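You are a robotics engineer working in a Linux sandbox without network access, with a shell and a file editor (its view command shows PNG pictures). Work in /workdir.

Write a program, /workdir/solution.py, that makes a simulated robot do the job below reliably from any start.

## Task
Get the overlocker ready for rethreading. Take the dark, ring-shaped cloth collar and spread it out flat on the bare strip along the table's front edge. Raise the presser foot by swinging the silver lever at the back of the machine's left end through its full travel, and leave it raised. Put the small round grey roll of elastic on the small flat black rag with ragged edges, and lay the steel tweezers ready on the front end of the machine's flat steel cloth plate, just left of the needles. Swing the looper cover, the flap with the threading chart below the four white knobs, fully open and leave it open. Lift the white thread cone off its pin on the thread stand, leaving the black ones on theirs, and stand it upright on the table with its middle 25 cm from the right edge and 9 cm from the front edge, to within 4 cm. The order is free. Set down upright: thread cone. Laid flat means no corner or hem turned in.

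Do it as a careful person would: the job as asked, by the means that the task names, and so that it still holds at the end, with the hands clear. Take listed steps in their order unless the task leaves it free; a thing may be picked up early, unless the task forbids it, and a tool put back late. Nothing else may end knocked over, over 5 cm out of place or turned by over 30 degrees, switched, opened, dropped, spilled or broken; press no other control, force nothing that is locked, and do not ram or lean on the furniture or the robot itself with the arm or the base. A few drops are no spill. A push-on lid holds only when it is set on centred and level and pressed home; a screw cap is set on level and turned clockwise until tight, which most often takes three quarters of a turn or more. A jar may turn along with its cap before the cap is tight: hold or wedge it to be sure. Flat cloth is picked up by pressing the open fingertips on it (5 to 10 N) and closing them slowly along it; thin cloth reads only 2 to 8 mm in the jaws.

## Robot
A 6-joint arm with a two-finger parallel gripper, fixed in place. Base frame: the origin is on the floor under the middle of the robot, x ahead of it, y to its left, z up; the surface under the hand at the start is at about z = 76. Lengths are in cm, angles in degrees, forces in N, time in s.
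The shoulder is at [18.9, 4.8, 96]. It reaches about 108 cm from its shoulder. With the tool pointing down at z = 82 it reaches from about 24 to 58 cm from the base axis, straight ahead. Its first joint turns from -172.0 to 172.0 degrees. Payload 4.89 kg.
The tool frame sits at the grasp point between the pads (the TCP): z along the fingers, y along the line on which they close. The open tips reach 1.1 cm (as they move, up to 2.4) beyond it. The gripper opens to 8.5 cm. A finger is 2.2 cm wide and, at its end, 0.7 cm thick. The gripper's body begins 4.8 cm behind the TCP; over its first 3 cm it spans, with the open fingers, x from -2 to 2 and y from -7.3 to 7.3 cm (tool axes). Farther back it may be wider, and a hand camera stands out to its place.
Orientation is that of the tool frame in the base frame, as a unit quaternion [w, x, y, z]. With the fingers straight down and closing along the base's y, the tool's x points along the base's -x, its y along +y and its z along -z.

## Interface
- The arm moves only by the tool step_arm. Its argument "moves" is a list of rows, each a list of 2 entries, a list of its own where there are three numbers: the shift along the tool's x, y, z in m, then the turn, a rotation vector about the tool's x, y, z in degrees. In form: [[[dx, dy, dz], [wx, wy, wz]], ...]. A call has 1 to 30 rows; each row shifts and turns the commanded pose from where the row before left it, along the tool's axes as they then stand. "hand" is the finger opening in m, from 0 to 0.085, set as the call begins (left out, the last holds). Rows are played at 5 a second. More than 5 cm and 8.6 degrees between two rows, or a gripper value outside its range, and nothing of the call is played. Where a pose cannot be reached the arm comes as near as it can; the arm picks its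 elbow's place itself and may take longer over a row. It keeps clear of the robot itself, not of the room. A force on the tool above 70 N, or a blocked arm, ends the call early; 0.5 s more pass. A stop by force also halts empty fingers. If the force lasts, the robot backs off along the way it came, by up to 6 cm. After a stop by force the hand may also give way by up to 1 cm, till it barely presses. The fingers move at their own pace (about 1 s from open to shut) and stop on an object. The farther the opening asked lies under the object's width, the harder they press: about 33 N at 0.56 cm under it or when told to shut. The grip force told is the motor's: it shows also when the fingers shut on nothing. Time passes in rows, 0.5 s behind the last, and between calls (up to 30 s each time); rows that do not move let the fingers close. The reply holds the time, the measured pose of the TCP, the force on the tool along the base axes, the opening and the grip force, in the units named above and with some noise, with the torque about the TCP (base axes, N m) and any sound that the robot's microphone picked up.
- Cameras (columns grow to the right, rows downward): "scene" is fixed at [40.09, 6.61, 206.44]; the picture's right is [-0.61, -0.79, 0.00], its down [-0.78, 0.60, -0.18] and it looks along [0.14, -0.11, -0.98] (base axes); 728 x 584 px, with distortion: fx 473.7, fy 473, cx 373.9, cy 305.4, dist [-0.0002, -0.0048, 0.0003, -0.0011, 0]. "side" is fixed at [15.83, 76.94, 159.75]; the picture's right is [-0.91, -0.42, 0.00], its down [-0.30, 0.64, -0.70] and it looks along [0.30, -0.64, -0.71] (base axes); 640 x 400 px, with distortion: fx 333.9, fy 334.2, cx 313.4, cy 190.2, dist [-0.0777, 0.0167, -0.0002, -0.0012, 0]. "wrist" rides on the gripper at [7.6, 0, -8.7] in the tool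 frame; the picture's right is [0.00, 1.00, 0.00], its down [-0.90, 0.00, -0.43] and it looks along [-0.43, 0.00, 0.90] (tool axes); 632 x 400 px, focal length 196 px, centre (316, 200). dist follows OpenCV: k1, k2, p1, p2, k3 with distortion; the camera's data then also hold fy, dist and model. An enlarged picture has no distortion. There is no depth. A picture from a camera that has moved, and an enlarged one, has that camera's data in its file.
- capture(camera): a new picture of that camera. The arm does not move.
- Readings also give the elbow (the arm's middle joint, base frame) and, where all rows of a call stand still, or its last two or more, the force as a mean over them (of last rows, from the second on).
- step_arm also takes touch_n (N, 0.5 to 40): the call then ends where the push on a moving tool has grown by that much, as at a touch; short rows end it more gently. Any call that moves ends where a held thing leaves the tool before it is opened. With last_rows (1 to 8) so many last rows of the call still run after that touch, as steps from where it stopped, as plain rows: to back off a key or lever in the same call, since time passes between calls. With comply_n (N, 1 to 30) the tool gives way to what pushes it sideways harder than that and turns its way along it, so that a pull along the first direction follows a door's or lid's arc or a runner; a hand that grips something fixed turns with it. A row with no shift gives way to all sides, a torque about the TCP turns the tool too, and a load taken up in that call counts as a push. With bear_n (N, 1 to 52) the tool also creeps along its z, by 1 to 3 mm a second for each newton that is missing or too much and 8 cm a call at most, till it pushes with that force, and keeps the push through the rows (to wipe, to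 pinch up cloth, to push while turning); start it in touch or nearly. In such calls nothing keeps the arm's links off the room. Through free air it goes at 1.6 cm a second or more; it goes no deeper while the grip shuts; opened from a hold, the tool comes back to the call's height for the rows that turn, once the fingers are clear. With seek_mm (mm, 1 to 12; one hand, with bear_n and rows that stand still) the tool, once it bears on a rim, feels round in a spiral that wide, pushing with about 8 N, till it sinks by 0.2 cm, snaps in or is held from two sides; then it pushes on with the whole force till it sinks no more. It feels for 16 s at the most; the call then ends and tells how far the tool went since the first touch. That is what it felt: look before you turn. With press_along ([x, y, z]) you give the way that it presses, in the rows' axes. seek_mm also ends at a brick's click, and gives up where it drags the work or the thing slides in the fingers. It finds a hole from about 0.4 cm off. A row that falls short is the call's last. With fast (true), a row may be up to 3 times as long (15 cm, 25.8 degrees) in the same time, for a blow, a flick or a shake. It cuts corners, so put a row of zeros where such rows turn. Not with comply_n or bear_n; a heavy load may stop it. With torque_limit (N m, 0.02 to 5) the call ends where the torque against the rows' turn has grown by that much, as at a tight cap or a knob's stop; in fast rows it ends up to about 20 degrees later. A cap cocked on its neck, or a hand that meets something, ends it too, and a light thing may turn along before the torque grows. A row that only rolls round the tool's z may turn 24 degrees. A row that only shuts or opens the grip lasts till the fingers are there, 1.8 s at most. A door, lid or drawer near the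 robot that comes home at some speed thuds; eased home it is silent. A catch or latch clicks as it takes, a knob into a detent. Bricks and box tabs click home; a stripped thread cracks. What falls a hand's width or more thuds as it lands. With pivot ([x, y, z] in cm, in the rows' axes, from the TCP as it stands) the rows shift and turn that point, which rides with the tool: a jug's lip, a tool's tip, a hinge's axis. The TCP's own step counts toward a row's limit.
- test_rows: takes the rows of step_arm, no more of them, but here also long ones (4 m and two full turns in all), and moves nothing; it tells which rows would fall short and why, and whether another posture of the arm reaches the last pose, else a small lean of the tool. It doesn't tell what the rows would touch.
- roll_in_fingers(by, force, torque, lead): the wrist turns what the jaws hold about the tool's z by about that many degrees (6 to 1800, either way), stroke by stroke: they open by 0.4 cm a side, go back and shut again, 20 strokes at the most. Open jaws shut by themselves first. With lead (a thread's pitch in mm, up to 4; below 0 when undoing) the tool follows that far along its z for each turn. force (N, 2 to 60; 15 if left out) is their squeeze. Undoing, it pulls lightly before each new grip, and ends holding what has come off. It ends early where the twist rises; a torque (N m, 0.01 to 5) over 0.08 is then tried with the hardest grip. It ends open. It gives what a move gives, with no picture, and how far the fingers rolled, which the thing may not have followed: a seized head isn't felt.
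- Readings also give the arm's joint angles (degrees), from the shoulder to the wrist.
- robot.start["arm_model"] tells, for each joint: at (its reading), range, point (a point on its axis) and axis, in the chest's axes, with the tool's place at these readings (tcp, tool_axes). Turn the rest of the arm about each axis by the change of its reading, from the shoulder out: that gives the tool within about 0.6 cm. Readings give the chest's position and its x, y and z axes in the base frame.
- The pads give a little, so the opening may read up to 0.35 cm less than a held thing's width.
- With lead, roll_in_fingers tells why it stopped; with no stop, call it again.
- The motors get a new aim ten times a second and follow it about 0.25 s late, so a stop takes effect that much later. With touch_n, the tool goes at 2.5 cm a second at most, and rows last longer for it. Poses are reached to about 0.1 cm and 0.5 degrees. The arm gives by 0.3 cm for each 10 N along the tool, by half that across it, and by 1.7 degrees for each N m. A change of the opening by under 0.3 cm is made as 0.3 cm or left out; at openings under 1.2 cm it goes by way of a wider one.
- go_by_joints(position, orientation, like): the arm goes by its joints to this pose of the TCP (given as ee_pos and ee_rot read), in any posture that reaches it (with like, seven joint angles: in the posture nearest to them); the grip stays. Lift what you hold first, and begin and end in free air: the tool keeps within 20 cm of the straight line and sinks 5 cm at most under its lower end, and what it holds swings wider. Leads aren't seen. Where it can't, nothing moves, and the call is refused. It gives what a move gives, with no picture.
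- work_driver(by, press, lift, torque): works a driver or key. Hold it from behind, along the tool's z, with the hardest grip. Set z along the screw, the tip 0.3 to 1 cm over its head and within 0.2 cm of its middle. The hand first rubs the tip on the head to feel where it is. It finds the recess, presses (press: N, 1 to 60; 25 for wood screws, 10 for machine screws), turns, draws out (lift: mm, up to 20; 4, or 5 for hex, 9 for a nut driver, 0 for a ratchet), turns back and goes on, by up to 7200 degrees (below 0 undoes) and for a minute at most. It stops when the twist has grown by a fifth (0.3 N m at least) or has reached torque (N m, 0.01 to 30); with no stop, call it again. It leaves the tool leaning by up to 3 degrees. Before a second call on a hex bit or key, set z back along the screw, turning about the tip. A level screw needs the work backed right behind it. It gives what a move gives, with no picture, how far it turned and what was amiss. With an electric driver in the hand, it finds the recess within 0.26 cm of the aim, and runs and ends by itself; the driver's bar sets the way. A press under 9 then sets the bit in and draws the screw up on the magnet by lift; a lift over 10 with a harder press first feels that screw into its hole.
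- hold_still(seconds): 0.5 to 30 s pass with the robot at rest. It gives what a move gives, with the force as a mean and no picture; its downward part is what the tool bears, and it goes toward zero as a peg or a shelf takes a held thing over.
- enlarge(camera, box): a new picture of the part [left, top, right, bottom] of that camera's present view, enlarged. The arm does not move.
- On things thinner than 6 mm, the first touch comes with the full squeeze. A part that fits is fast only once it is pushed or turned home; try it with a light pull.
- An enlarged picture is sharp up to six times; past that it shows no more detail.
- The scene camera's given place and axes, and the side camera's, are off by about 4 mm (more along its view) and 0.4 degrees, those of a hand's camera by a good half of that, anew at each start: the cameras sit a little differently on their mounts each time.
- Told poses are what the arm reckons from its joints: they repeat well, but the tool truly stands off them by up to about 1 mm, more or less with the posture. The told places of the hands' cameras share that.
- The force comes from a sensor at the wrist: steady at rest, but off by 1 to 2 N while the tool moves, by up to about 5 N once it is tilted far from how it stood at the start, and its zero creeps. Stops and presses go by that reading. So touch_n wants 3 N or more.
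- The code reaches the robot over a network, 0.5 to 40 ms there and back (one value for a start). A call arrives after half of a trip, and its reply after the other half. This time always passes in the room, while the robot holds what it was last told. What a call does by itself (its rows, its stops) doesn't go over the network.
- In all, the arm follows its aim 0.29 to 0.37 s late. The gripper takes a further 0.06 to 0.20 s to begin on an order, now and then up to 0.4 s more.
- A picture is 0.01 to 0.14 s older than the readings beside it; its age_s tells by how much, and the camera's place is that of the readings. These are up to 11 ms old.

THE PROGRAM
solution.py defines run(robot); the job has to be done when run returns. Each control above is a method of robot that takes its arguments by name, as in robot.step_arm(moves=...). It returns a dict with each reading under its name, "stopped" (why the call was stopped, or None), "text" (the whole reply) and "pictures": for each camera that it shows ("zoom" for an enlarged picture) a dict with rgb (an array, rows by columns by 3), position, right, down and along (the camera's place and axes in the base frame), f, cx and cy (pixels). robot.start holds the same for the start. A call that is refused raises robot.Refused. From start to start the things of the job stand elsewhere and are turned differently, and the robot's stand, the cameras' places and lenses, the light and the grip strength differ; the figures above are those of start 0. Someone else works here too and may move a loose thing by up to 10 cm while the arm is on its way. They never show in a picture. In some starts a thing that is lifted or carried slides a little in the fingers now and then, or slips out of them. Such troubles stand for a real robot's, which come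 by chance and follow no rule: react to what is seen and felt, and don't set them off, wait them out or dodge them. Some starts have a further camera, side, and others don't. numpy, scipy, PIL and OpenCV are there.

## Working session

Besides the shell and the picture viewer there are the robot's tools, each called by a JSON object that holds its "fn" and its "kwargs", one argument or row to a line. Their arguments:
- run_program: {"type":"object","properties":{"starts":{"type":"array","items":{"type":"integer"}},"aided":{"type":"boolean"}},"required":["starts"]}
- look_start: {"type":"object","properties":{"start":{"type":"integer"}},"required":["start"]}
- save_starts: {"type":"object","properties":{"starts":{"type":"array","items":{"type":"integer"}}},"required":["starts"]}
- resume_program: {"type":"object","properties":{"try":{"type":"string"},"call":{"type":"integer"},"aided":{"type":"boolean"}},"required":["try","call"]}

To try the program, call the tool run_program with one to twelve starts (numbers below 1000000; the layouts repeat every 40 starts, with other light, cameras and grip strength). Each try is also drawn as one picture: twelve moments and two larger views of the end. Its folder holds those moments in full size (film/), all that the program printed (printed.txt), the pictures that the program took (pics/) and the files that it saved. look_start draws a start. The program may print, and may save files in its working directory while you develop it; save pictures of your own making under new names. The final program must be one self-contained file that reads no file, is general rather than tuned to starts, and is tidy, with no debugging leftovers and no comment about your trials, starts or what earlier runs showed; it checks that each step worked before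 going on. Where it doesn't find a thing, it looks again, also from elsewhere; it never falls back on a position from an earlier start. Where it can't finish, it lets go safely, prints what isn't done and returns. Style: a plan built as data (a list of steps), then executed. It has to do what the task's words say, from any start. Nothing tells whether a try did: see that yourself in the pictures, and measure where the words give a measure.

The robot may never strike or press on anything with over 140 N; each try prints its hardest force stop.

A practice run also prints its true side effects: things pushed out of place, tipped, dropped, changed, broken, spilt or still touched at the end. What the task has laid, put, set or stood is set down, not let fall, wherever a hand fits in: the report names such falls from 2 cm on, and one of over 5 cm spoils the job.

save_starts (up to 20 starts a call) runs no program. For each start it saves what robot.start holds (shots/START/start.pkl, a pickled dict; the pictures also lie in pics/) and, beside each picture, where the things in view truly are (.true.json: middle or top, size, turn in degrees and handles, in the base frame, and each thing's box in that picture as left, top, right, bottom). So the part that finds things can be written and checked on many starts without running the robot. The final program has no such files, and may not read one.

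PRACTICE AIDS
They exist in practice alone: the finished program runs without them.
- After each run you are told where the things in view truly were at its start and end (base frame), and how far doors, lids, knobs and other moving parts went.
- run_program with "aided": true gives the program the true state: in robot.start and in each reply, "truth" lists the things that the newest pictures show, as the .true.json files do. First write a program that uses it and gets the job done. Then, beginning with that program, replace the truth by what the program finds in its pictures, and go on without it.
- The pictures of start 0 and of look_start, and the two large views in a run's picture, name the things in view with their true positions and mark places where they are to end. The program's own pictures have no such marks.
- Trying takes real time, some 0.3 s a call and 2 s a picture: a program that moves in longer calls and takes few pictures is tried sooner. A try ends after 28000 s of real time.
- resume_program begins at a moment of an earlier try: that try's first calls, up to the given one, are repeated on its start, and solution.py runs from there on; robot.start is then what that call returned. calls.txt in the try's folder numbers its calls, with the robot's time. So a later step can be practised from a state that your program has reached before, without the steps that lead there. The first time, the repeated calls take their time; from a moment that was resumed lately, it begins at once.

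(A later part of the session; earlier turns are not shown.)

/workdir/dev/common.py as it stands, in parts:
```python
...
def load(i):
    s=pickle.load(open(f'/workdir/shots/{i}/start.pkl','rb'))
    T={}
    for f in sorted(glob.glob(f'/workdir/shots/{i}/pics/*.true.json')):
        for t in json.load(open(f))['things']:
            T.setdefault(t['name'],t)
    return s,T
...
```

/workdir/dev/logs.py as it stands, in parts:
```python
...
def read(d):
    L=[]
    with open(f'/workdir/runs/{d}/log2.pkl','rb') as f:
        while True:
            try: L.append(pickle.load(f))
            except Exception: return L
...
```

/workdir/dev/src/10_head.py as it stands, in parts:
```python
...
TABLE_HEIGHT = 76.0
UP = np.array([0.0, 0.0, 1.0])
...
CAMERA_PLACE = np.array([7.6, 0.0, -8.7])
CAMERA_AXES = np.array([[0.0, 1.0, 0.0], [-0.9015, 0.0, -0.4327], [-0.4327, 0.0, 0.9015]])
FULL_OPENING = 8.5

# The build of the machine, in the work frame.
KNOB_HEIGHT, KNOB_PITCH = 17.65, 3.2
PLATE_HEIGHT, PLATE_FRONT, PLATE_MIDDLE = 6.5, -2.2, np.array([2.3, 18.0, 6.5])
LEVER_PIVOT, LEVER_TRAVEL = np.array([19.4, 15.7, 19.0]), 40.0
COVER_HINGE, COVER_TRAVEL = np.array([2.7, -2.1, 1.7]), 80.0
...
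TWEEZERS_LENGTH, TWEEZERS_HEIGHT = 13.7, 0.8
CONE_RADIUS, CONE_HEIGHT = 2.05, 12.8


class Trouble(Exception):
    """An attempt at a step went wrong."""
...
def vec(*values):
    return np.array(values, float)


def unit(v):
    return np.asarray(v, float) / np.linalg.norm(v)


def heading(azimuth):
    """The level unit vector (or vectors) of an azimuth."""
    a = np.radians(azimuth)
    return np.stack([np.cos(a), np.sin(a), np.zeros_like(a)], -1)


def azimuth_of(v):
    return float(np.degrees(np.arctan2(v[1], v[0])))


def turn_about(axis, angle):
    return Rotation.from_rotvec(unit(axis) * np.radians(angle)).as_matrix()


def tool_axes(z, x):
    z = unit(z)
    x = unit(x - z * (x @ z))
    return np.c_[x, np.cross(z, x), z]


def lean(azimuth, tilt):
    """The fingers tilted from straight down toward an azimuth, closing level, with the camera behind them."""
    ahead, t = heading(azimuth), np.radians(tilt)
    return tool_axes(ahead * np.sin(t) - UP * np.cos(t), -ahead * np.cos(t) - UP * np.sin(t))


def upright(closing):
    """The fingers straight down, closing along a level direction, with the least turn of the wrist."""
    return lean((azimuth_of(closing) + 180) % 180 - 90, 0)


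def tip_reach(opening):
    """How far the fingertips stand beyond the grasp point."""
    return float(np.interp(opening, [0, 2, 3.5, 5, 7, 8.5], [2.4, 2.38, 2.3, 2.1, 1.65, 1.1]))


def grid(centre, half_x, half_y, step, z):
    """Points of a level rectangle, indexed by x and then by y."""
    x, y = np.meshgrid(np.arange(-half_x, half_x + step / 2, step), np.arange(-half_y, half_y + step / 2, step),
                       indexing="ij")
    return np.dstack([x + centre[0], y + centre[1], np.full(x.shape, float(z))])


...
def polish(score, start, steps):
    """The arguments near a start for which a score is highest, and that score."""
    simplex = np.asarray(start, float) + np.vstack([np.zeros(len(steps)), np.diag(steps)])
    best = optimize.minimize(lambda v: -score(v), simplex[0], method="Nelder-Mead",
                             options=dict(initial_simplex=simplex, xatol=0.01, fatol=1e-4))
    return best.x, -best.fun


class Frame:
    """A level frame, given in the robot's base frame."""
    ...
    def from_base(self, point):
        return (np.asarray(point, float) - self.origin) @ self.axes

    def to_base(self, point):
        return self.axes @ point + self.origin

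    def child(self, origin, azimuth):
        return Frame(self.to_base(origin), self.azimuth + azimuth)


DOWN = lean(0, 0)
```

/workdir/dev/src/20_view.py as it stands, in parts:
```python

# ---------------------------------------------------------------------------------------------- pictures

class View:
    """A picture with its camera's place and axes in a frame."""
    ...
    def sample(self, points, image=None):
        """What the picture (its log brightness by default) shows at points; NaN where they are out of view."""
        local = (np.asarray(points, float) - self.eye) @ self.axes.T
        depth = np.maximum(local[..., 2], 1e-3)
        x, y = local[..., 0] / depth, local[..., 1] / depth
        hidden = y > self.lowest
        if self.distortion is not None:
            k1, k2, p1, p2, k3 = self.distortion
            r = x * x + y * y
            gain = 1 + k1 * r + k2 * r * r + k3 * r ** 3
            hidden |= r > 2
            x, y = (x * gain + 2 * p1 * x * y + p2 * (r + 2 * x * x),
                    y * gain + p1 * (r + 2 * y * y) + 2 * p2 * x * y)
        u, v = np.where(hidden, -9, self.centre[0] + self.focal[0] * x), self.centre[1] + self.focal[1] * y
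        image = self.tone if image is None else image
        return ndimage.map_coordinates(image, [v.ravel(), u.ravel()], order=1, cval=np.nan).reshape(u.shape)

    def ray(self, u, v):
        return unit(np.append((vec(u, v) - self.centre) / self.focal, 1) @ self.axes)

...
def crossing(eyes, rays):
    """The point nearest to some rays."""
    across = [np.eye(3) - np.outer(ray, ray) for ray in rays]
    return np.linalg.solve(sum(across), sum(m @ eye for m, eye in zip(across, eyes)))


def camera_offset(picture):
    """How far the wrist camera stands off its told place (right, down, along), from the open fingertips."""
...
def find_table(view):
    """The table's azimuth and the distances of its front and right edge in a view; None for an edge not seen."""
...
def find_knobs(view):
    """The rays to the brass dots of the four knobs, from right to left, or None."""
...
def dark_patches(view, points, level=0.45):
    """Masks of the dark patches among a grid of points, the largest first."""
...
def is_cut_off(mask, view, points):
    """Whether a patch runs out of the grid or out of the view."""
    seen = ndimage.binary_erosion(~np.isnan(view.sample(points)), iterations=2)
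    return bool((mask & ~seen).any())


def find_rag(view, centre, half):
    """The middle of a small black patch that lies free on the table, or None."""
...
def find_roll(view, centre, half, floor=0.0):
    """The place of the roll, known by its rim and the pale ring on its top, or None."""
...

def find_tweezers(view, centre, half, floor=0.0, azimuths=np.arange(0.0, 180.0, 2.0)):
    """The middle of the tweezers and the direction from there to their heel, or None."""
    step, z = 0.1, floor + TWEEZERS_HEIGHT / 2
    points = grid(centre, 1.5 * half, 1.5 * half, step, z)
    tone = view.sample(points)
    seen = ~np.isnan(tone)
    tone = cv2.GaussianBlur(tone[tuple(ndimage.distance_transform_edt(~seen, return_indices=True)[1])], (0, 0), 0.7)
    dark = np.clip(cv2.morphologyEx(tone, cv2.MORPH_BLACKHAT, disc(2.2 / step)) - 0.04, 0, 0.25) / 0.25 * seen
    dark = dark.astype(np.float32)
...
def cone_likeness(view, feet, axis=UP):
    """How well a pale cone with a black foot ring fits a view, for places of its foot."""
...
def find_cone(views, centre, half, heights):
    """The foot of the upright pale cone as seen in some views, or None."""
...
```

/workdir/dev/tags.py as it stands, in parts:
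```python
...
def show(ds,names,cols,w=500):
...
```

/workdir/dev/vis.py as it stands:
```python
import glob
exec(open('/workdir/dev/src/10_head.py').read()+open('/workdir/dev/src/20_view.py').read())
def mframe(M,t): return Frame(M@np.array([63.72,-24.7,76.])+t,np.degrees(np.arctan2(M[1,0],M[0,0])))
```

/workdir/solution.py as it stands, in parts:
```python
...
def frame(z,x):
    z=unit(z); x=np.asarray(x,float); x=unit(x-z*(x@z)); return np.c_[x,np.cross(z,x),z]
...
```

View /workdir/dev/m.png

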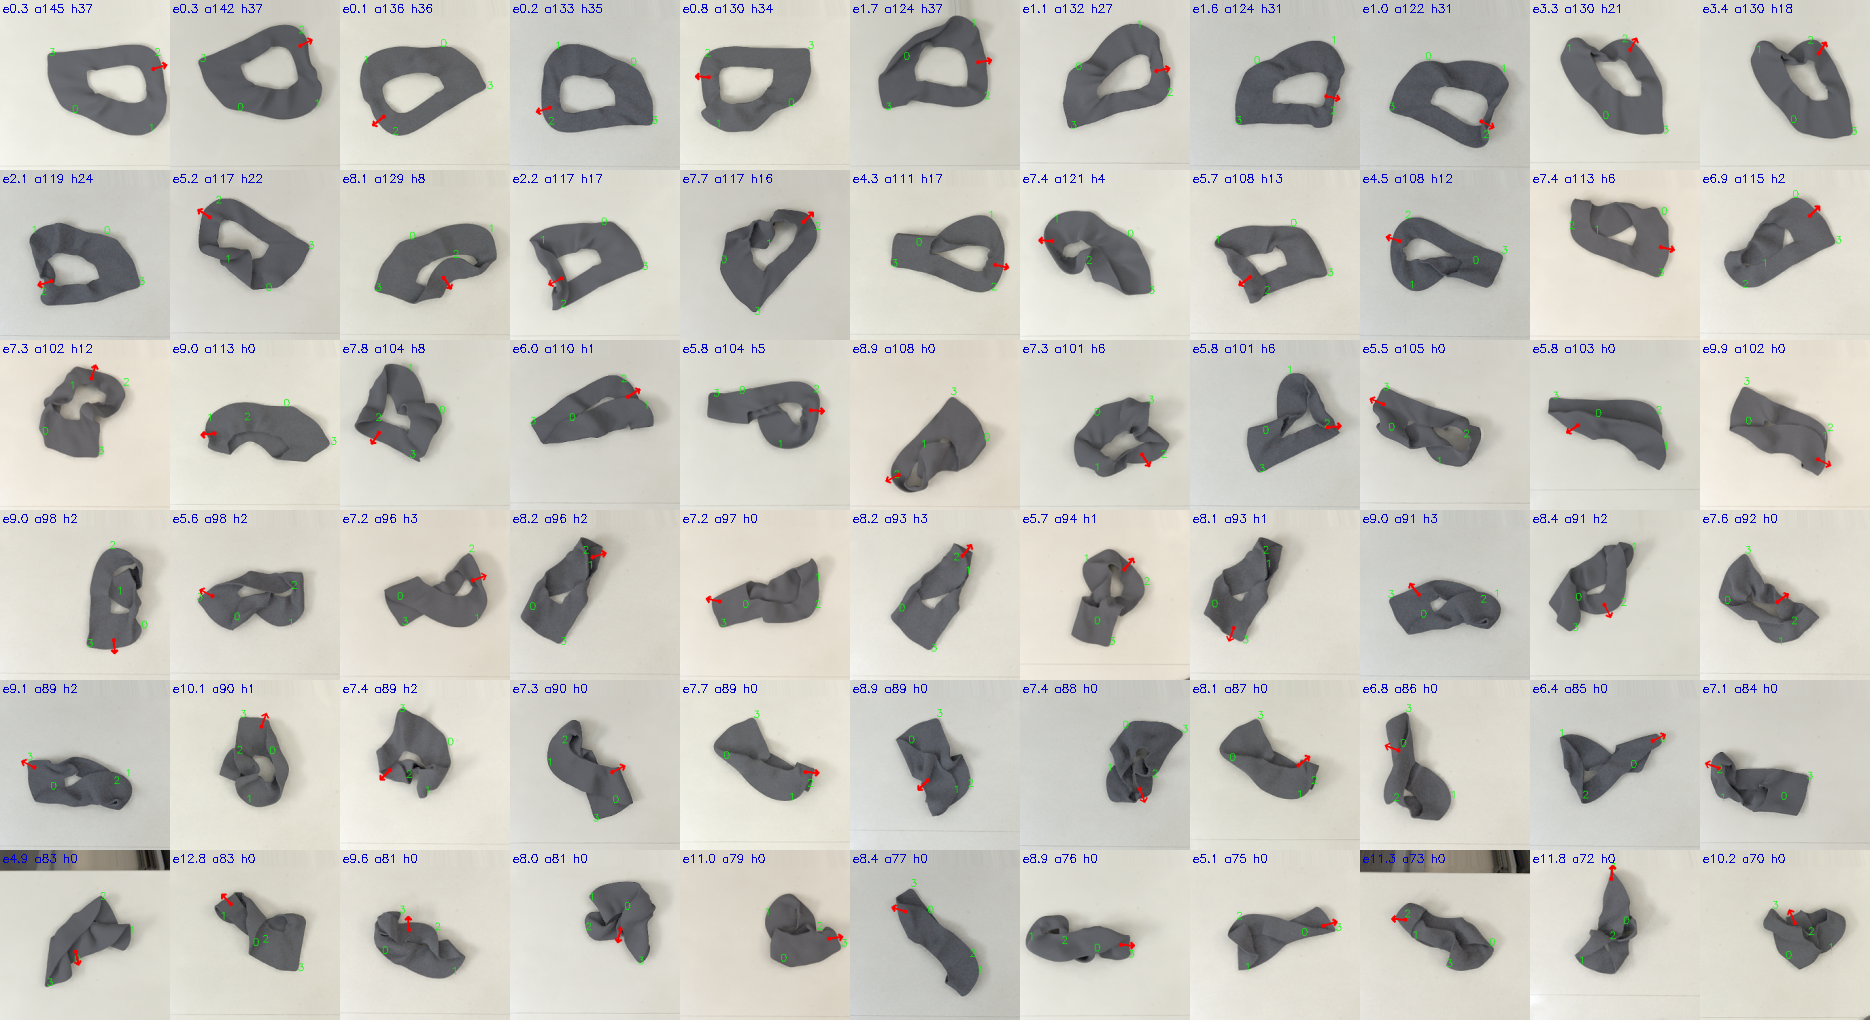

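```bash
cd /workdir/dev/src; cat >> 20_view.py <<'E'

def clutter(view, points):
    """How much there is to see, other than bare table, at some points."""
    middle = points.reshape(-1, 3).mean(0)
    bare = np.nanpercentile(view.sample(grid(middle, 4, 4, 0.2, 0)), 75)
    return float(np.nan_to_num(np.clip(bare - view.sample(points) - 0.15, 0, 0.3) / 0.3, nan=0.5).mean())


def finger_marks(place, closing, opening):
    """Points of the table that the two fingertips would come down on."""
    aside, out = np.meshgrid(np.linspace(-1.4, 1.4, 15), np.linspace(0, 1.0, 6) + opening / 2)
    return np.array([place + side * out[..., None] * closing + aside[..., None] * np.cross(UP, closing)
                     for side in (1, -1)])


def find_draped_band(view):
    """Where a band of dark cloth crosses the front end of the cloth plate, or None."""
    step = 0.05
    points = grid((PLATE_FRONT + 0.9, PLATE_MIDDLE[1] - 0.5), 0.2, 6.5, step, PLATE_HEIGHT + 0.1)
    grey = view.sample(points, view.rgb.mean(2)).mean(0)
    labels, count = ndimage.label(grey < 0.5 * np.nanpercentile(grey, 75))
    for label in range(1, count + 1):
        band = points[len(points) // 2, labels == label]
        if len(band) * step > 1.2:
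            return band[min(len(band) // 2, round(1.5 / step))]
    return None


class Cloth:
    """The outline of the collar as seen from above."""
    STEP = 0.1

    def __init__(self, mask, points):
        whole = ndimage.binary_fill_holes(mask)
        self.area, self.spread = mask.sum() * self.STEP ** 2, whole.sum() * self.STEP ** 2
        self.middle = points[mask].mean(0) * [1, 1, 0]
        self.bulk = np.average(points[mask], axis=0, weights=ndimage.distance_transform_edt(mask)[mask] ** 3)
        self.hole = points[whole & ~mask].mean(0) if self.spread - self.area > 2.5 else None
        contour = max(cv2.findContours(mask.astype(np.uint8), cv2.RETR_EXTERNAL, cv2.CHAIN_APPROX_NONE)[0], key=len)
        self.rim = points[contour[:, 0, 1], contour[:, 0, 0]]
        smooth = ndimage.gaussian_filter1d(self.rim, 12, axis=0, mode="wrap")
        normals = np.cross(np.roll(smooth, -3, 0) - np.roll(smooth, 3, 0), UP)
        normals *= np.sign(np.sum(normals * (self.rim - self.middle)))
        self.normals = normals / np.linalg.norm(normals, axis=1, keepdims=True)

    def is_flat(self, share):
        return self.spread > share * COLLAR_SPREAD and self.area > share * COLLAR_AREA

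    def narrow_end(self):
        """The direction from the middle to the thin end of the ring, or None where its hole does not show."""
        if self.hole is None:
            return None
        tip = self.rim[np.linalg.norm(self.rim - self.hole, axis=1).argmax()]
        return unit(unit(self.hole - self.bulk) + unit(self.hole - tip))


def find_collar(view, centre, half, table):
    """The dark cloth of the collar's size nearest to a place, and whether it runs out of the view; or None."""
    points = grid(centre, half, 1.3 * half, Cloth.STEP, 0.4)
    beyond = (points - table.origin) @ table.axes[:, 0] < 0.7
    found = []
    for mask in dark_patches(view, np.where(beyond[..., None], np.nan, points)):
        if 25 < mask.sum() * Cloth.STEP ** 2 < 1.2 * COLLAR_AREA:
            found.append((Cloth(mask, points), is_cut_off(mask, view, points)))
    return min(found, key=lambda f: np.linalg.norm(f[0].middle[:2] - centre[:2]) + 15 * f[1], default=None)

E
python - <<'E'
p='10_head.py'; s=open(p).read()
s=s.replace("CONE_RADIUS, CONE_HEIGHT = 2.05, 12.8\n","CONE_RADIUS, CONE_GRIP, PIN_HEIGHT = 2.05, 8.0, 14.7\nCOLLAR_LENGTH, COLLAR_AREA, COLLAR_SPREAD = 16.0, 133.0, 168.0\n\n# Places on the table, from its front right corner.\nCONE_GOAL, COLLAR_GOAL, STRIP_DEPTH = np.array([9.0, 25.0, 0.0]), np.array([15.5, 93.0, 0.0]), 25.0\n")
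s=s.replace("FULL_OPENING = 8.5\n","FULL_OPENING = 8.5\nCRUISE_HEIGHT = 20.0\n")
open(p,'w').write(s)
p='20_view.py'; s=open(p).read()
s=s.replace("hidden = y > self.lowest","hidden = ~(y <= self.lowest)").replace("np.where(hidden, -9, self.centre[0] + self.focal[0] * x), self.centre[1] + self.focal[1] * y","(np.where(hidden, -9, c + f * w) for c, f, w in zip(self.centre, self.focal, (x, y)))")
open(p,'w').write(s)
E
cat > 30_hand.py <<'E'

# ---------------------------------------------------------------------------------------------- the hand

class Hand:
    """Moves the gripper through poses (place, axes) of a frame and takes pictures with its camera."""
    STILL = [[0, 0, 0], [0, 0, 0]]

    def __init__(self, robot):
        self.robot, self.reading = robot, robot.start
        self.frame = Frame(TABLE_HEIGHT * UP)
        self.camera_offset = np.zeros(3)
        self.loaded = False
        self.way_out = []

    @property
    def place(self):
        return self.frame.from_base(self.reading["ee_pos"])

    @property
    def axes(self):
        w, x, y, z = self.reading["ee_rot"]
        return self.frame.axes.T @ Rotation.from_quat([x, y, z, w]).as_matrix()

    @property
    def opening(self):
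        return self.reading["opening"]

    @property
    def force(self):
        return np.asarray(self.reading["force"], float) @ self.frame.axes

    def reach_to(self, point):
        """The level distance of a point from the arm's first axis."""
        pivot = self.frame.from_base(vec(6, 0, 0))
        return np.linalg.norm((point - pivot)[..., :2], axis=-1)

    def rows(self, way, step, turn=8.4):
        place, axes, rows = self.place, self.axes, []
        for goal, goal_axes in way:
            spin = Rotation.from_matrix(axes.T @ goal_axes).as_rotvec()
            count = max(1, int(np.ceil(max(np.linalg.norm(goal - place) / step, np.degrees(np.linalg.norm(spin)) / turn))))
            for _ in range(count):
                rows.append([(axes.T @ (goal - place) / count / 100).tolist(), np.degrees(spin / count).tolist()])
                axes = axes @ Rotation.from_rotvec(spin / count).as_matrix()
            place = goal
        return rows

    def can_reach(self, *way):
        return "would fall short" not in self.robot.test_rows(moves=self.rows(way, 15, 25)[:30])["text"]

    def play(self, rows, opening=None, **options):
        """Plays rows; returns whether they ended at a touch."""
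        if opening is not None:
            options["hand"] = opening / 100
        for first in range(0, len(rows), 30):
            self.reading = self.robot.step_arm(moves=rows[first:first + 30], **options)
            reason = self.reading["stopped"]
            if reason and "touch_n" in options and "as was asked" in reason:
                return True
            if reason:
                raise Trouble(reason)
        return False

    def move(self, *way, step=4.9, opening=None):
        """Goes through free air."""
        self.play(self.rows(way, step), opening)
        if np.linalg.norm(self.place - way[-1][0]) > 1.5:
            raise Trouble("a pose was out of reach")

    def feel(self, *way, force=4.0, step=0.5):
        """Goes slowly until the push has grown by a force; returns whether it did."""
        return self.play(self.rows(way, step), touch_n=force)

    def shift(self, *offsets, step=2.0):
        self.move(*[(self.place + offset, self.axes) for offset in offsets], step=step)

    def lower(self, depth, force=4.0, step=0.5):
        return self.feel((self.place - depth * UP, self.axes), force=force, step=step)

    def wait(self, rows=2, opening=None, press=None):
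        """Stands still, for the fingers to move; with press, bearing down with that force."""
        options = {"bear_n": press, "press_along": (-UP @ self.axes).tolist()} if press else {}
        self.play([self.STILL] * rows, opening, **options)

    def grip(self, thinnest, thickest, opening=0.0, press=None):
        self.wait(4, opening, press)
        if not thinnest < self.opening < thickest:
            raise Trouble(f"the fingers closed to {self.opening:.2f} cm, which is not the thing")
        self.loaded = True

    def release(self, opening, press=None):
        self.loaded = False
        self.wait(3, opening, press)

    def travel(self, *way, opening=None):
        """Goes to the first pose over the top of everything that is on the front of the table, then on."""
        here, there = self.place, way[0][0]
        if np.linalg.norm((there - here)[:2]) > 12:
            ends = [(here, self.axes), way[0]]
            way = [(vec(p[0], p[1], CRUISE_HEIGHT), axes) for p, axes in ends if p[2] < CRUISE_HEIGHT - 2] + list(way)
        self.move(*way, opening=opening)

    def enter(self, *way, opening=None):
        """Goes in close to the machine by a way that withdraw takes back."""
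        self.way_out = list(way[::-1])
        self.travel(*way, opening=opening)

    def withdraw(self):
        way, self.way_out = self.way_out, []
        if way:
            self.move(*way)

    def let_go(self):
        """Sets down whatever is still held, opens a little and backs off to free air."""
        self.wait()
        if self.loaded and self.opening > 0.1:
            self.lower(self.place[2] - 1.5, step=1.0)
        self.release(min(FULL_OPENING, self.opening + 2.5))
        self.feel((self.place - 7 * self.axes[:, 2] + 2 * UP, self.axes), force=15, step=1.0)
        self.withdraw()

    def zoom(self, target, half, lowest=0.07):
        """An enlarged wrist picture of what lies within half (1.6 times that sideways) of a target."""
        x, y, depth = CAMERA_AXES @ ((target - self.place) @ self.axes - CAMERA_PLACE)
        u, v, size = 316 + 196 * x / depth, 200 + 196 * y / depth, 196 * half / depth
        box = np.clip([u - 1.58 * size, v - size, u + 1.58 * size, v + size], 0, [632, 400, 632, 400])
        picture = self.robot.enlarge(camera="wrist", box=[int(b) for b in box])["pictures"]["zoom"]
        return View(picture, self.frame, self.camera_offset, lowest)

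    @staticmethod
    def viewpoint(target, distance, azimuth, elevation):
        """The pose from which the camera sees a target clear of the fingers."""
        axes = lean(azimuth, 80 - elevation)
        sight = heading(azimuth) * np.cos(np.radians(elevation)) - UP * np.sin(np.radians(elevation))
        return target - distance * sight - axes @ CAMERA_PLACE, axes

    def look(self, target, half, distance, azimuth=0, elevation=80):
        self.travel(self.viewpoint(target, distance, azimuth, elevation))
        return self.zoom(target, half)

    def look_down(self, target, half):
        """Looks at a part of the table from above, keeping off the machine and within reach."""
        place, axes = self.viewpoint(target, 2.9 * half, 0, 80)
        place[0] = min(place[0], -11 if place[1] > -18 else -5)
        while self.reach_to(place) < 29:
            place[0] += 1
        self.travel((place, axes))
        return self.zoom(target, half)

E
cat > 40_job.py <<'E'

# ---------------------------------------------------------------------------------------------- the steps

class Job:
    """The hand, and what has been learned of the workplace."""

    def __init__(self, robot):
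        self.robot, self.hand = robot, Hand(robot)
        self.table = None
        self.seen = {}
        self.lever_before = None
        self.at_stop = set()
        self.collar_lays = 0
        self.cone_tries = 0
        self.random = np.random.default_rng(0)

    def on_table(self, x, y):
        return self.table.to_base(vec(x, y, 0))

    def search(self, name, finder, close_half):
        """Finds a loose thing on the table and looks at it from near by; returns what was found and the view."""
        spots = [vec(-15, -2, 0), vec(-15, -26, 0), vec(-15, 24, 0)]
        spots += [self.on_table(13, y) for y in (45, 20, 70, 95)]
        looks = [(self.seen[name], 11)] if name in self.seen else []
        for spot, half in looks + [(spot, 14) for spot in spots]:
            found = finder(self.hand.look_down(spot, half), spot, half)
            if found is not None:
                self.seen[name] = spot = np.atleast_2d(found)[0]
                view = self.hand.look_down(spot, close_half)
                found = finder(view, spot, close_half)
                if found is not None:
                    return found, view
        raise Trouble(f"the {name} was not found")


# The workplace

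def find_table_corner(job):
    hand, scene = job.hand, job.robot.start["pictures"]["scene"]
    base = Frame(TABLE_HEIGHT * UP)
    for aside in (15, 35, -10, None):
        azimuth, front, right = find_table(View(scene, base))
        if front is not None and right is not None:
            return base.child(heading(azimuth) * front + heading(azimuth + 90) * right, azimuth)
        if aside is not None:
            hand.frame = base.child(np.zeros(3), azimuth if front is not None else 0)
            hand.move((vec(40, hand.place[1], hand.place[2]), hand.axes), (vec(40, aside, hand.place[2]), DOWN))
            scene = job.robot.capture(camera="scene")["pictures"]["scene"]
    raise Trouble("the table's edges were not found")


def calibrate_camera(hand):
    hand.move((vec(20, hand.place[1], hand.place[2]), hand.axes), opening=FULL_OPENING)
    for y in (80, 92, 68):
        hand.travel((vec(17, y, 26), DOWN), (vec(17, y, 14), DOWN))
        offset = camera_offset(hand.robot.enlarge(camera="wrist", box=[211, 180, 421, 313])["pictures"]["zoom"])
        if offset is not None:
            hand.camera_offset = offset
            return


def find_machine(hand):
    for x, y in ((42, 45), (42, 70), (42, 25), (42, 90)):
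        first = hand.look(vec(x, y, 14), 13, 28, 0, 32)
        rays = find_knobs(first)
        if rays is None:
            continue
        row = np.mean([first.eye + ray * (KNOB_HEIGHT - first.eye[2]) / ray[2] for ray in rays], axis=0)
        views = [hand.look(row - 3 * UP, 8, 25, azimuth, 32) for azimuth in (0, -35)]
        rays = [find_knobs(view) for view in views]
        if all(found is not None for found in rays):
            dots = np.array([crossing([view.eye for view in views], pair) for pair in zip(*rays)])
            askew = azimuth_of(dots[-1] - dots[0]) - 90
            return hand.frame.child(dots.mean(0) * [1, 1, 0], askew / 2 if abs(askew) < 1.5 else askew)
    raise Trouble("the machine's knobs were not found")


def survey(job):
    hand = job.hand
    hand.frame = table = find_table_corner(job)
    calibrate_camera(hand)
    hand.frame = machine = find_machine(hand)
    job.table = Frame(machine.from_base(table.origin), table.azimuth - machine.azimuth)


def workplace_is_known(job):
    return job.table is not None


# The roll of elastic

def locate_rag(job):
    spots = [vec(-5, -24, 0), job.on_table(22, 22), job.on_table(22, 50)]
    for spot in [job.seen["rag"]] * ("rag" in job.seen) + spots:
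        view = job.hand.look_down(spot, 14)
        rag = find_rag(view, spot, 14)
        if rag is not None:
            job.seen["rag"] = rag
            return rag, view
    raise Trouble("the rag was not found")


def put_roll_on_rag(job):
    hand, opening = job.hand, 6.0
    roll, view = job.search("roll", find_roll, 7)
    closing = min(heading(np.arange(0.0, 180.0, 15.0)),
                  key=lambda d: clutter(view, finger_marks(roll, d, opening)) + 0.08 * abs(d[0]))
    axes = upright(closing) if roll[0] < -6 else lean(0, 15)
    at = roll + 0.45 * UP - axes[:, 2] * tip_reach(opening)
    hand.move((at + 7 * UP, axes), (at + 2 * UP, axes), opening=opening)
    if hand.feel((at, axes)) and hand.place[2] > at[2] + 0.3:
        raise Trouble("the fingers came down on something beside the roll")
    hand.grip(3.2, 4.5)
    hand.shift(4 * UP)
    over = locate_rag(job)[0] + (at - roll)
    hand.move((over + 8 * UP, axes), (over + 2.5 * UP, axes), step=3)
    if not hand.lower(3.5, force=3, step=0.4):
        raise Trouble("the roll met nothing to lie on")
    hand.release(5.5)
    hand.shift(7 * UP)
    job.seen["roll"] = job.seen["rag"]


def roll_is_on_rag(job):
    rag, view = locate_rag(job)
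    roll = find_roll(view, rag, 5, floor=0.2)
    return roll is not None and np.linalg.norm((roll - rag)[:2]) < 2.5


# The collar

PLATE_GATE = (vec(-18, 19, 22), DOWN)


def look_at_plate(hand):
    hand.enter(PLATE_GATE)
    return hand.look(PLATE_MIDDLE, 7.5, 22, 0, 50)


def pinch(hand, point, axes):
    """Presses the slightly open fingertips on cloth and closes them on it."""
    opening = 2.4
    at = point - tip_reach(opening) * axes[:, 2] - (0.66 * axes[:, 0] if axes[2, 2] > -0.99 else 0)
    hand.move((at + 6 * UP, axes), (at + 2.5 * UP, axes), opening=opening)
    if not hand.lower(3.5):
        raise Trouble("there was nothing under the fingers to pinch")
    hand.wait(3, press=6)
    hand.grip(0.08, 1.6, press=6)


def lay_out(job, side, run, sweep, step):
    """Lowers the hanging collar on to the strip while drawing it along, so that it trails out flat."""
    hand, along, across = job.hand, side * job.table.axes[:, 1], job.table.axes[:, 0]
    end = job.table.to_base(COLLAR_GOAL) + 6.5 * along + 3.6 * UP - across * sweep / 2
    start = end - along * run * COLLAR_LENGTH + (COLLAR_LENGTH - 1.1) * UP
    hand.move((start + 3 * UP, DOWN), (start, DOWN), step=4)
    way = []
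    for done in np.linspace(0, 1, 9)[1:]:
        swept = max(0, 2 * done - 1)
        way.append((start + (end - start) * done + across * sweep * swept,
                    lean(-side * swept * np.degrees(np.arctan(sweep / 14)), 0)))
    hand.move(*way, step=step)
    hand.lower(2)
    hand.release(2.4, press=4)
    hand.shift(4 * UP)
    job.collar_lays += 1
    job.seen["collar"] = job.table.to_base(COLLAR_GOAL)


def locate_collar(job):
    spots = [job.table.to_base(COLLAR_GOAL), vec(-12, 22, 0), job.on_table(15, 65), vec(-12, 45, 0), vec(-15, 0, 0)]
    for spot in [job.seen["collar"]] * ("collar" in job.seen) + spots:
        for _ in range(2):
            found = find_collar(job.hand.look_down(spot, 13), spot, 13, job.table)
            if found is None:
                break
            cloth, cut_off = found
            spot = cloth.middle
            if not cut_off and np.linalg.norm(spot - job.seen.get("rag", vec(np.inf, 0, 0))) > 6:
                job.seen["collar"] = spot
                return cloth
    raise Trouble("the collar was not found")


def choose_hem(job, cloth):
    """A place to take the collar by and the outward direction there: its thin end if that shows."""
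    narrow = cloth.narrow_end()
    wanted = heading(job.random.uniform(0, 360) if narrow is None else azimuth_of(narrow) + job.random.normal(0, 6))
    outward = cloth.rim - (cloth.middle if narrow is None else cloth.hole)
    outward[:, 2] = 0
    distance = np.linalg.norm(outward, axis=1)
    outward /= distance[:, None]
    awkward = (job.hand.reach_to(cloth.rim) < 26.5) | (cloth.rim[:, 0] > -6)
    best = np.argmax(outward @ wanted + (0.15 * distance if narrow is None else 0) - 5 * awkward)
    direction = unit(outward[best] + cloth.normals[best])
    return cloth.rim[best] * [1, 1, 0] - 1.2 * direction + 0.2 * UP, direction


def spread_collar(job):
    hand = job.hand
    band = None if job.collar_lays else find_draped_band(look_at_plate(hand))
    if band is not None:
        pinch(hand, band, lean(0, 30))
        hand.shift(vec(-1, 1, 5), vec(-5, 3, 13), step=1.5)
        hand.way_out = []
        lay_out(job, -1, run=1.3, sweep=6.5, step=2)
        return
    hand.withdraw()
    hem, outward = choose_hem(job, locate_collar(job))
    axes = upright(outward)
    pinch(hand, hem, axes)
    hand.shift(19 * UP, step=3)
    lay_out(job, np.sign(outward @ axes[:, 1]), run=1.7, sweep=0, step=3.5)


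def collar_is_spread(job):
    cloth = locate_collar(job)
    depth = job.table.from_base(cloth.rim)[:, 0]
    on_strip = depth.min() > 1 and depth.max() < STRIP_DEPTH + 0.5
    return on_strip and cloth.is_flat(0.955 if job.collar_lays < 12 else 0.935)


# The tweezers

TWEEZERS_AZIMUTH = 54.0


def pick_tweezers(job):
    """Takes the tweezers where the fingers have room; returns how far from their middle, along the tool's x."""
    hand, opening = job.hand, 2.2
    (middle, heel), view = job.search("tweezers", find_tweezers, 9)
    across = np.cross(UP, heel)
    axes = upright(across)
    offsets = sorted((0.0, 4.7, 2.5, -2.5, -4.5), key=lambda offset: clutter(
        view, finger_marks(middle + offset * heel, across, opening)) + 0.015 * abs(offset - 0.5))
    for offset in offsets:
        at = middle + offset * heel + (tip_reach(opening) + 0.17) * UP
        hand.move((at + 5 * UP, axes), (at + 2.5 * UP, axes), opening=opening)
        if not hand.feel((at, axes), step=0.4) or hand.place[2] < at[2] + 0.2:
            hand.grip(0.12, 1.3)
            return offset * float(heel @ axes[:, 0])
        hand.shift(3 * UP)
    raise Trouble("the fingers found no room beside the tweezers")


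def lay_tweezers_on_plate(job):
    hand = job.hand
    offset = pick_tweezers(job)
    hand.shift(4 * UP, step=1.5)
    hand.move((hand.place + vec(-3, 0, 5), DOWN))
    axes = tool_axes(lean(TWEEZERS_AZIMUTH - 90, 25)[:, 2], heading(TWEEZERS_AZIMUTH) * (1 if offset > 0 else -1))
    at = PLATE_MIDDLE + vec(-0.1, 0.3, 0.45) + offset * axes[:, 0] - 2.4 * axes[:, 2]
    hand.move((vec(-16, 6, 13), DOWN))
    hand.enter((vec(-15, 17, 14), DOWN), (vec(-11, 19, 13), axes))
    hand.move((at + 2.5 * UP, axes), step=3)
    if not hand.lower(3.5, force=3, step=0.3):
        raise Trouble("the tweezers met nothing to lie on")
    hand.shift(0.15 * UP)
    hand.release(1.8)
    hand.shift(UP - 3 * axes[:, 2], step=1.5)
    hand.withdraw()
    del job.seen["tweezers"]


def tweezers_are_on_plate(job):
    view = look_at_plate(job.hand)
    job.hand.withdraw()
    found = find_tweezers(view, PLATE_MIDDLE, 7, PLATE_HEIGHT, np.arange(-18.0, 19.0, 2.0) + TWEEZERS_AZIMUTH)
    return found is not None and np.linalg.norm(found[0] - PLATE_MIDDLE) < 3.5


# The presser foot's lever

LEVER_GATE = (vec(-14, 33, 28), DOWN)


def lever_picture(hand):
    """The log brightness over the space that the lever's handle swings through."""
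    hand.enter(LEVER_GATE)
    view = hand.look(LEVER_PIVOT + vec(0, 5, -2), 5, 30, -35, 25)
    swing, radius = np.meshgrid(np.radians(np.arange(-6.0, 47.0)), np.arange(4.0, 7.0, 0.1))
    tone = view.sample(LEVER_PIVOT + np.dstack([0 * swing, radius * np.cos(swing), -radius * np.sin(swing)]))
    return tone - np.median(tone)


def raise_presser_foot(job):
    hand, axes = job.hand, lean(-90, 10)

    def pad(angle):
        """The pose in which the shut fingertips lie on the handle at an angle of its swing."""
        return LEVER_PIVOT + turn_about([-1, 0, 0], angle) @ vec(0, 6.2, 0.5) - tip_reach(0) * axes[:, 2], axes

    if job.lever_before is None:
        job.lever_before = lever_picture(hand)
    hand.enter(LEVER_GATE, (vec(-4, 33, 28), axes), (LEVER_PIVOT + vec(0, 11, 9), axes), opening=0)
    hand.move(pad(-15), step=2)
    touched = hand.feel(*[pad(angle) for angle in range(-10, 56, 5)], force=12)
    if touched and hand.place[2] < pad(LEVER_TRAVEL - 8)[0][2]:
        job.at_stop.add("lever")
    hand.shift(vec(0, 2, 2))
    hand.withdraw()


def presser_foot_is_raised(job):
    if "lever" not in job.at_stop:
        return False
    change = np.abs(lever_picture(job.hand) - job.lever_before)
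    job.hand.withdraw()
    return min(change[:, :13].mean(), change[:, -13:].mean()) > 0.08


# The looper cover

def on_cover(angle, up, out):
    """A point of the cover, given from its hinge, with the cover opened by an angle."""
    return COVER_HINGE + turn_about([0, -1, 0], angle) @ vec(out, 0, up)


def cover_is_ajar(job):
    """Whether the dark panel behind the cover shows in place of the pale chart."""
    view = job.hand.look(vec(0, 1, 8), 10, 28, 0, 32)
    y, z = np.meshgrid(np.arange(-4.0, 6.0, 0.2), np.arange(6.0, 9.0, 0.2))
    panel = np.nanmedian(view.sample(np.dstack([np.full(y.shape, 4.5), y, z])))
    return panel < np.percentile(view.tone, 75) - 0.8


def pull_cover_ajar(hand):
    axes = lean(0, 58)

    def tab(angle, out):
        return on_cover(angle, 11.45, out) + 1.1 * axes[:, 0] - 2.3 * axes[:, 2], axes

    hand.move(tab(0, -7), tab(0, -1.2), opening=5)
    if not hand.feel(tab(0, 1), step=0.3):
        raise Trouble("the cover was not where the fingers felt for it")
    out = hand.place[0] - tab(0, 0)[0][0] - 0.2
    hand.move(tab(0, out))
    hand.grip(2.8, 4.0, opening=2)
    hand.loaded = False
    hand.feel(*[tab(angle, out - angle / 80) for angle in range(3, 34, 3)], force=25, step=0.7)
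    hand.release(5)
    hand.shift(vec(-3, 0, 4))


def open_cover(job):
    hand, axes = job.hand, lean(0, 40)

    def rim(angle, depth):
        return on_cover(angle, 11.7, 2.4) - 1.1 * axes[:, 0] + (depth - tip_reach(0)) * axes[:, 2], axes

    if not cover_is_ajar(job):
        pull_cover_ajar(hand)
    hand.move(rim(27, -2), opening=0)
    hand.feel(rim(27, 1.3), force=5)
    touched = hand.feel(*[rim(angle, 1.3) for angle in range(30, 92, 3)], force=12, step=0.7)
    if touched and hand.place[2] < rim(COVER_TRAVEL - 6, 1.3)[0][2]:
        job.at_stop.add("cover")
    hand.shift(vec(0.5, 0, 1.5), vec(-4, 0, 9))


def cover_is_open(job):
    return "cover" in job.at_stop and cover_is_ajar(job)


# The thread cone

STAND_GATE = (vec(-14, -18, 30), lean(-20, 55))


def locate_cone_on_stand(hand):
    hand.enter(STAND_GATE)
    for target in (vec(14, -32, 23), vec(20, -20, 23), vec(8, -42, 23)):
        views = [hand.look(target, 11.5, 33, azimuth, 15) for azimuth in (-15, -45)]
        foot = find_cone(views, target, 10, np.arange(15.0, 17.1, 0.5))
        if foot is not None:
            return foot
    return None


def grip_cone(hand, foot, axes):
    at = foot + CONE_GRIP * UP
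    hand.move((at - 9 * axes[:, 2], axes), opening=8)
    if hand.feel((at - 0.3 * axes[:, 2], axes), force=5, step=1):
        raise Trouble("the fingers met something on their way round the cone")
    hand.grip(3.3, 4.7, opening=3)


def cone_in_hand(hand):
    """The held cone's foot and its axis, which may have slid and tipped between the fingers."""
    at, across = hand.place + 0.3 * hand.axes[:, 2], hand.axes[:, 1]
    view = hand.zoom(at - 6 * UP, 9, lowest=np.inf)

    def pose(v):
        axis = turn_about(across, v[1]) @ UP
        return at - axis * v[0] + across * v[2], axis

    def likeness(v):
        return float(cone_likeness(view, *pose(v)))

    guess = max(((length, tilt, 0) for length in np.arange(5.0, 12.5, 0.25) for tilt in np.arange(-40.0, 41.0, 4.0)),
                key=likeness)
    best, score = polish(likeness, guess, [0.15, 2, 0.1])
    return pose(best if score > 0.45 else (CONE_GRIP, 0, 0))


def lift_cone_off_pin(job, foot):
    hand, lift = job.hand, (PIN_HEIGHT + 1.1) * UP
    at = foot + CONE_GRIP * UP
    grips = [(0, 67), (-10, 67), (-20, 69), (-32, 73)]
    grips = [grip for grip in grips[:-1] if hand.can_reach((at, lean(*grip)), (at + lift + UP, lean(*grip)))] + grips[-1:]
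    azimuth, tilt = grips[job.cone_tries % len(grips)]
    job.cone_tries += 1
    axes = lean(azimuth, tilt)
    grip_cone(hand, foot, axes)
    at = hand.place
    if hand.feel((at + lift, axes), force=12, step=1.5):
        raise Trouble("the cone or its thread caught on the way up")
    slid = foot[2] + lift[2] - cone_in_hand(hand)[0][2]
    if slid > 0.5:
        lift = lift + min(slid, 3) * UP
        hand.feel((at + lift, axes), force=12)
    aside = lean(-55, tilt)
    way = [(at + lift + vec(-2, -1.5, 0), axes), (at + lift + vec(-4, -2.5, -3.8), lean(0.85 * azimuth - 8, tilt)),
           (at + vec(-7, -2.5, 8), lean(0.6 * azimuth - 22, tilt)), (at + vec(-11, -1.5, 7), aside)]
    if hand.feel(way[0], force=6):
        hand.move((at + lift, axes))
        raise Trouble("the cone did not come clear of its pin")
    hand.move(*way[1:], step=1.5)
    hand.way_out = []
    hand.feel((hand.place - 11 * vec(0.62, 0.68, 0.38), aside), force=30)
    return tilt


def stand_cone_on_table(job):
    hand, goal = job.hand, job.table.to_base(CONE_GOAL)
    facing = np.interp(hand.reach_to(goal), [29, 43, 60], [40, 25, 10])
    foot = job.seen.pop("cone", None)
    if foot is not None:
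        tilt = 67
        grip_cone(hand, foot, lean(facing, tilt))
        hand.shift(3 * UP)
    else:
        foot = locate_cone_on_stand(hand)
        if foot is None:
            raise Trouble("the white cone was not found")
        tilt = lift_cone_off_pin(job, foot)
        hand.move((vec(-12, -33, 18), lean((facing - 55) / 2, tilt)), step=3)
    hand.move((goal + vec(9, -5, 15), lean(facing, tilt)), (goal + 14 * UP, lean(facing, tilt)), step=3)
    foot, axis = cone_in_hand(hand)
    upend = Rotation.from_rotvec(np.cross(axis, UP)).as_matrix() if axis[2] < 0.99 else np.eye(3)
    hand.move((goal + 2 * UP + upend @ (hand.place - foot), upend @ hand.axes), step=2)
    if not hand.lower(5, force=3, step=0.4):
        raise Trouble("the cone met nothing to stand on")
    hand.release(7.5)
    back = -unit(hand.axes[:, 2] * [1, 1, 0])
    hand.shift(5 * back + 2 * UP, 6 * back + 10 * UP)


def cone_stands_at_goal(job):
    hand, goal = job.hand, job.table.to_base(CONE_GOAL)
    foot = find_cone([hand.zoom(goal + 4 * UP, 11, lowest=np.inf)], goal, 7, [0.0])
    if foot is not None and np.linalg.norm((foot - goal)[:2]) > 2.0:
        job.seen["cone"] = foot * [1, 1, 0]
        return False
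    return foot is not None


# ---------------------------------------------------------------------------------------------- the plan

Step = namedtuple("Step", "goal act check tries")

PLAN = [
    Step("find the table and the machine", survey, workplace_is_known, 2),
    Step("put the roll of elastic on the rag", put_roll_on_rag, roll_is_on_rag, 6),
    Step("spread the collar flat on the front strip", spread_collar, collar_is_spread, 40),
    Step("lay the tweezers on the cloth plate", lay_tweezers_on_plate, tweezers_are_on_plate, 6),
    Step("raise the presser foot", raise_presser_foot, presser_foot_is_raised, 3),
    Step("open the looper cover", open_cover, cover_is_open, 3),
    Step("stand the white cone on the table", stand_cone_on_table, cone_stands_at_goal, 5),
]


def carry_out(job, step):
    """Acts and checks until the step has worked or its tries are used up."""
    for _ in range(step.tries):
        try:
            step.act(job)
            if step.check(job):
                return True
        except (Trouble, job.robot.Refused) as trouble:
            print(f"{step.goal}: {trouble}")
            try:
                job.hand.let_go()
            except (Trouble, job.robot.Refused) as further:
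                print(f"backing off: {further}")
    return False


def run(robot):
    job, undone = Job(robot), []
    for step in PLAN:
        if (step.act is not survey and not workplace_is_known(job)) or not carry_out(job, step):
            undone.append(step.goal)
    print("Not done: " + "; ".join(undone) if undone else "All done.")
E
cat > ../devlog.py <<'E'


# dev logging
import pickle as _pk, functools as _ft, time as _tm, traceback as _tb
np.set_printoptions(precision=2,suppress=True,linewidth=200)
def note(*a): open('log.txt','a').write(' '.join(str(x) for x in a)+'\n')
_H={}
def _wrap(name):
    f=globals()[name]
    def g(*a,**k):
        r=f(*a,**k); s=r
        if name=='find_collar' and r is not None: s='area %.0f spread %.0f mid %s cut %s'%(r[0].area,r[0].spread,r[0].middle,r[1])
        if name=='find_knobs': s=r is not None
        note('   ',name,'#%d'%_H.get('n',0),s); return r
    globals()[name]=g
for _n in 'camera_offset find_table find_knobs find_rag find_roll find_tweezers find_cone find_draped_band find_collar cone_in_hand pick_tweezers cover_is_ajar'.split(): _wrap(_n)
_zoom=Hand.zoom
def _z(self,*a,**k):
    v=_zoom(self,*a,**k); _H['n']=_H.get('n',0)+1
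    w=View.__new__(View); w.__dict__.update(v.__dict__); d=dict(v.__dict__); d['rgb']=cv2.imencode('.jpg',v.rgb[...,::-1].astype(np.uint8),[1,95])[1]; d['tone']=None
    with open('views.pkl','ab') as f: _pk.dump((_H['n'],d,a,self.place,self.axes,self.frame.origin,self.frame.azimuth),f)
    return v
Hand.zoom=_z
_play=Hand.play
def _p(self,rows,opening=None,**o):
    try: return _play(self,rows,opening,**o)
    finally:
        R=self.reading; note('      play',len(rows),opening,{k:v for k,v in o.items() if k!='press_along'} or '',self.place,'F',R['force'],'op',R['opening'],'t',R['clock'],(R['stopped'] or '')[:70])
Hand.play=_p
def _c(step):
    def act(job): note('STEP',step.goal); step.act(job)
    def check(job): r=step.check(job); note('CHECK',step.goal,r); return r
    return step._replace(act=act if step.act is not survey else survey,check=check)
PLAN=[_c(s) for s in PLAN]
E
cat > ../build.sh <<'E'
#!/bin/bash
cd /workdir/dev; cat src/*.py "$@" > /workdir/solution.py; python -c "import ast;ast.parse(open('/workdir/solution.py').read())"; python -m pyflakes /workdir/solution.py 2>/dev/null | head
E
chmod +x ../build.sh; ../build.sh devlog.py; wc /workdir/solution.py; cd /workdir; python -c "import solution"; rm -rf __pycache__; python -c "
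import pickle; s=pickle.load(open('shots/0/start.pkl','rb')); print(s['arm_model'])"; grep -h "stopped in" runs/*/printed.txt runs/*/log.txt | sed 's/.*stopped in row [0-9]*//' | cut -c1-80 | sort | uniq -c
```

```text
 1118  5887 48078 /workdir/solution.py
{'at': [-69.64, -14.98, 0.0, 98.48, 83.59, 89.9, -69.69], 'range': [[-170.0, 170.0], [-95.0, 112.0], [0.0, 0.0], [2.0, 164.0], [-66.0, 273.0], [-170.0, 170.0], [-175.0, 175.0]], 'point': [[6.0, 0.0, 0.0], [18.94, 4.8, 0.0], [18.94, 4.8, 0.0], [2.84, 10.54, 41.06], [16.39, -25.98, 45.49], [28.29, -21.56, 45.49], [31.79, -30.94, 35.5]], 'axis': [[0.0, 0.0, 1.0], [0.9375, 0.3479, 0.0], [0.0, 0.0, 0.0], [0.9375, 0.3479, 0.0], [-0.9375, -0.3479, 0.0], [-0.3479, 0.9375, -0.0014], [0.0022, -0.0007, -1.0]], 'slides': [False, False, False, False, False, False, False], 'tcp': [31.82, -30.95, 21.3], 'tool_axes': [[-1.0, -0.0008, -0.0022], [-0.0008, 1.0, -0.0007], [0.0022, -0.0007, -1.0]]}
      2 : the force on the tool changed b
      7 : the force on the tool changed by
     14 : the force on the tool changed by as much as was asked; the commanded pose now 
      1 : the held thing left the tool; th
```

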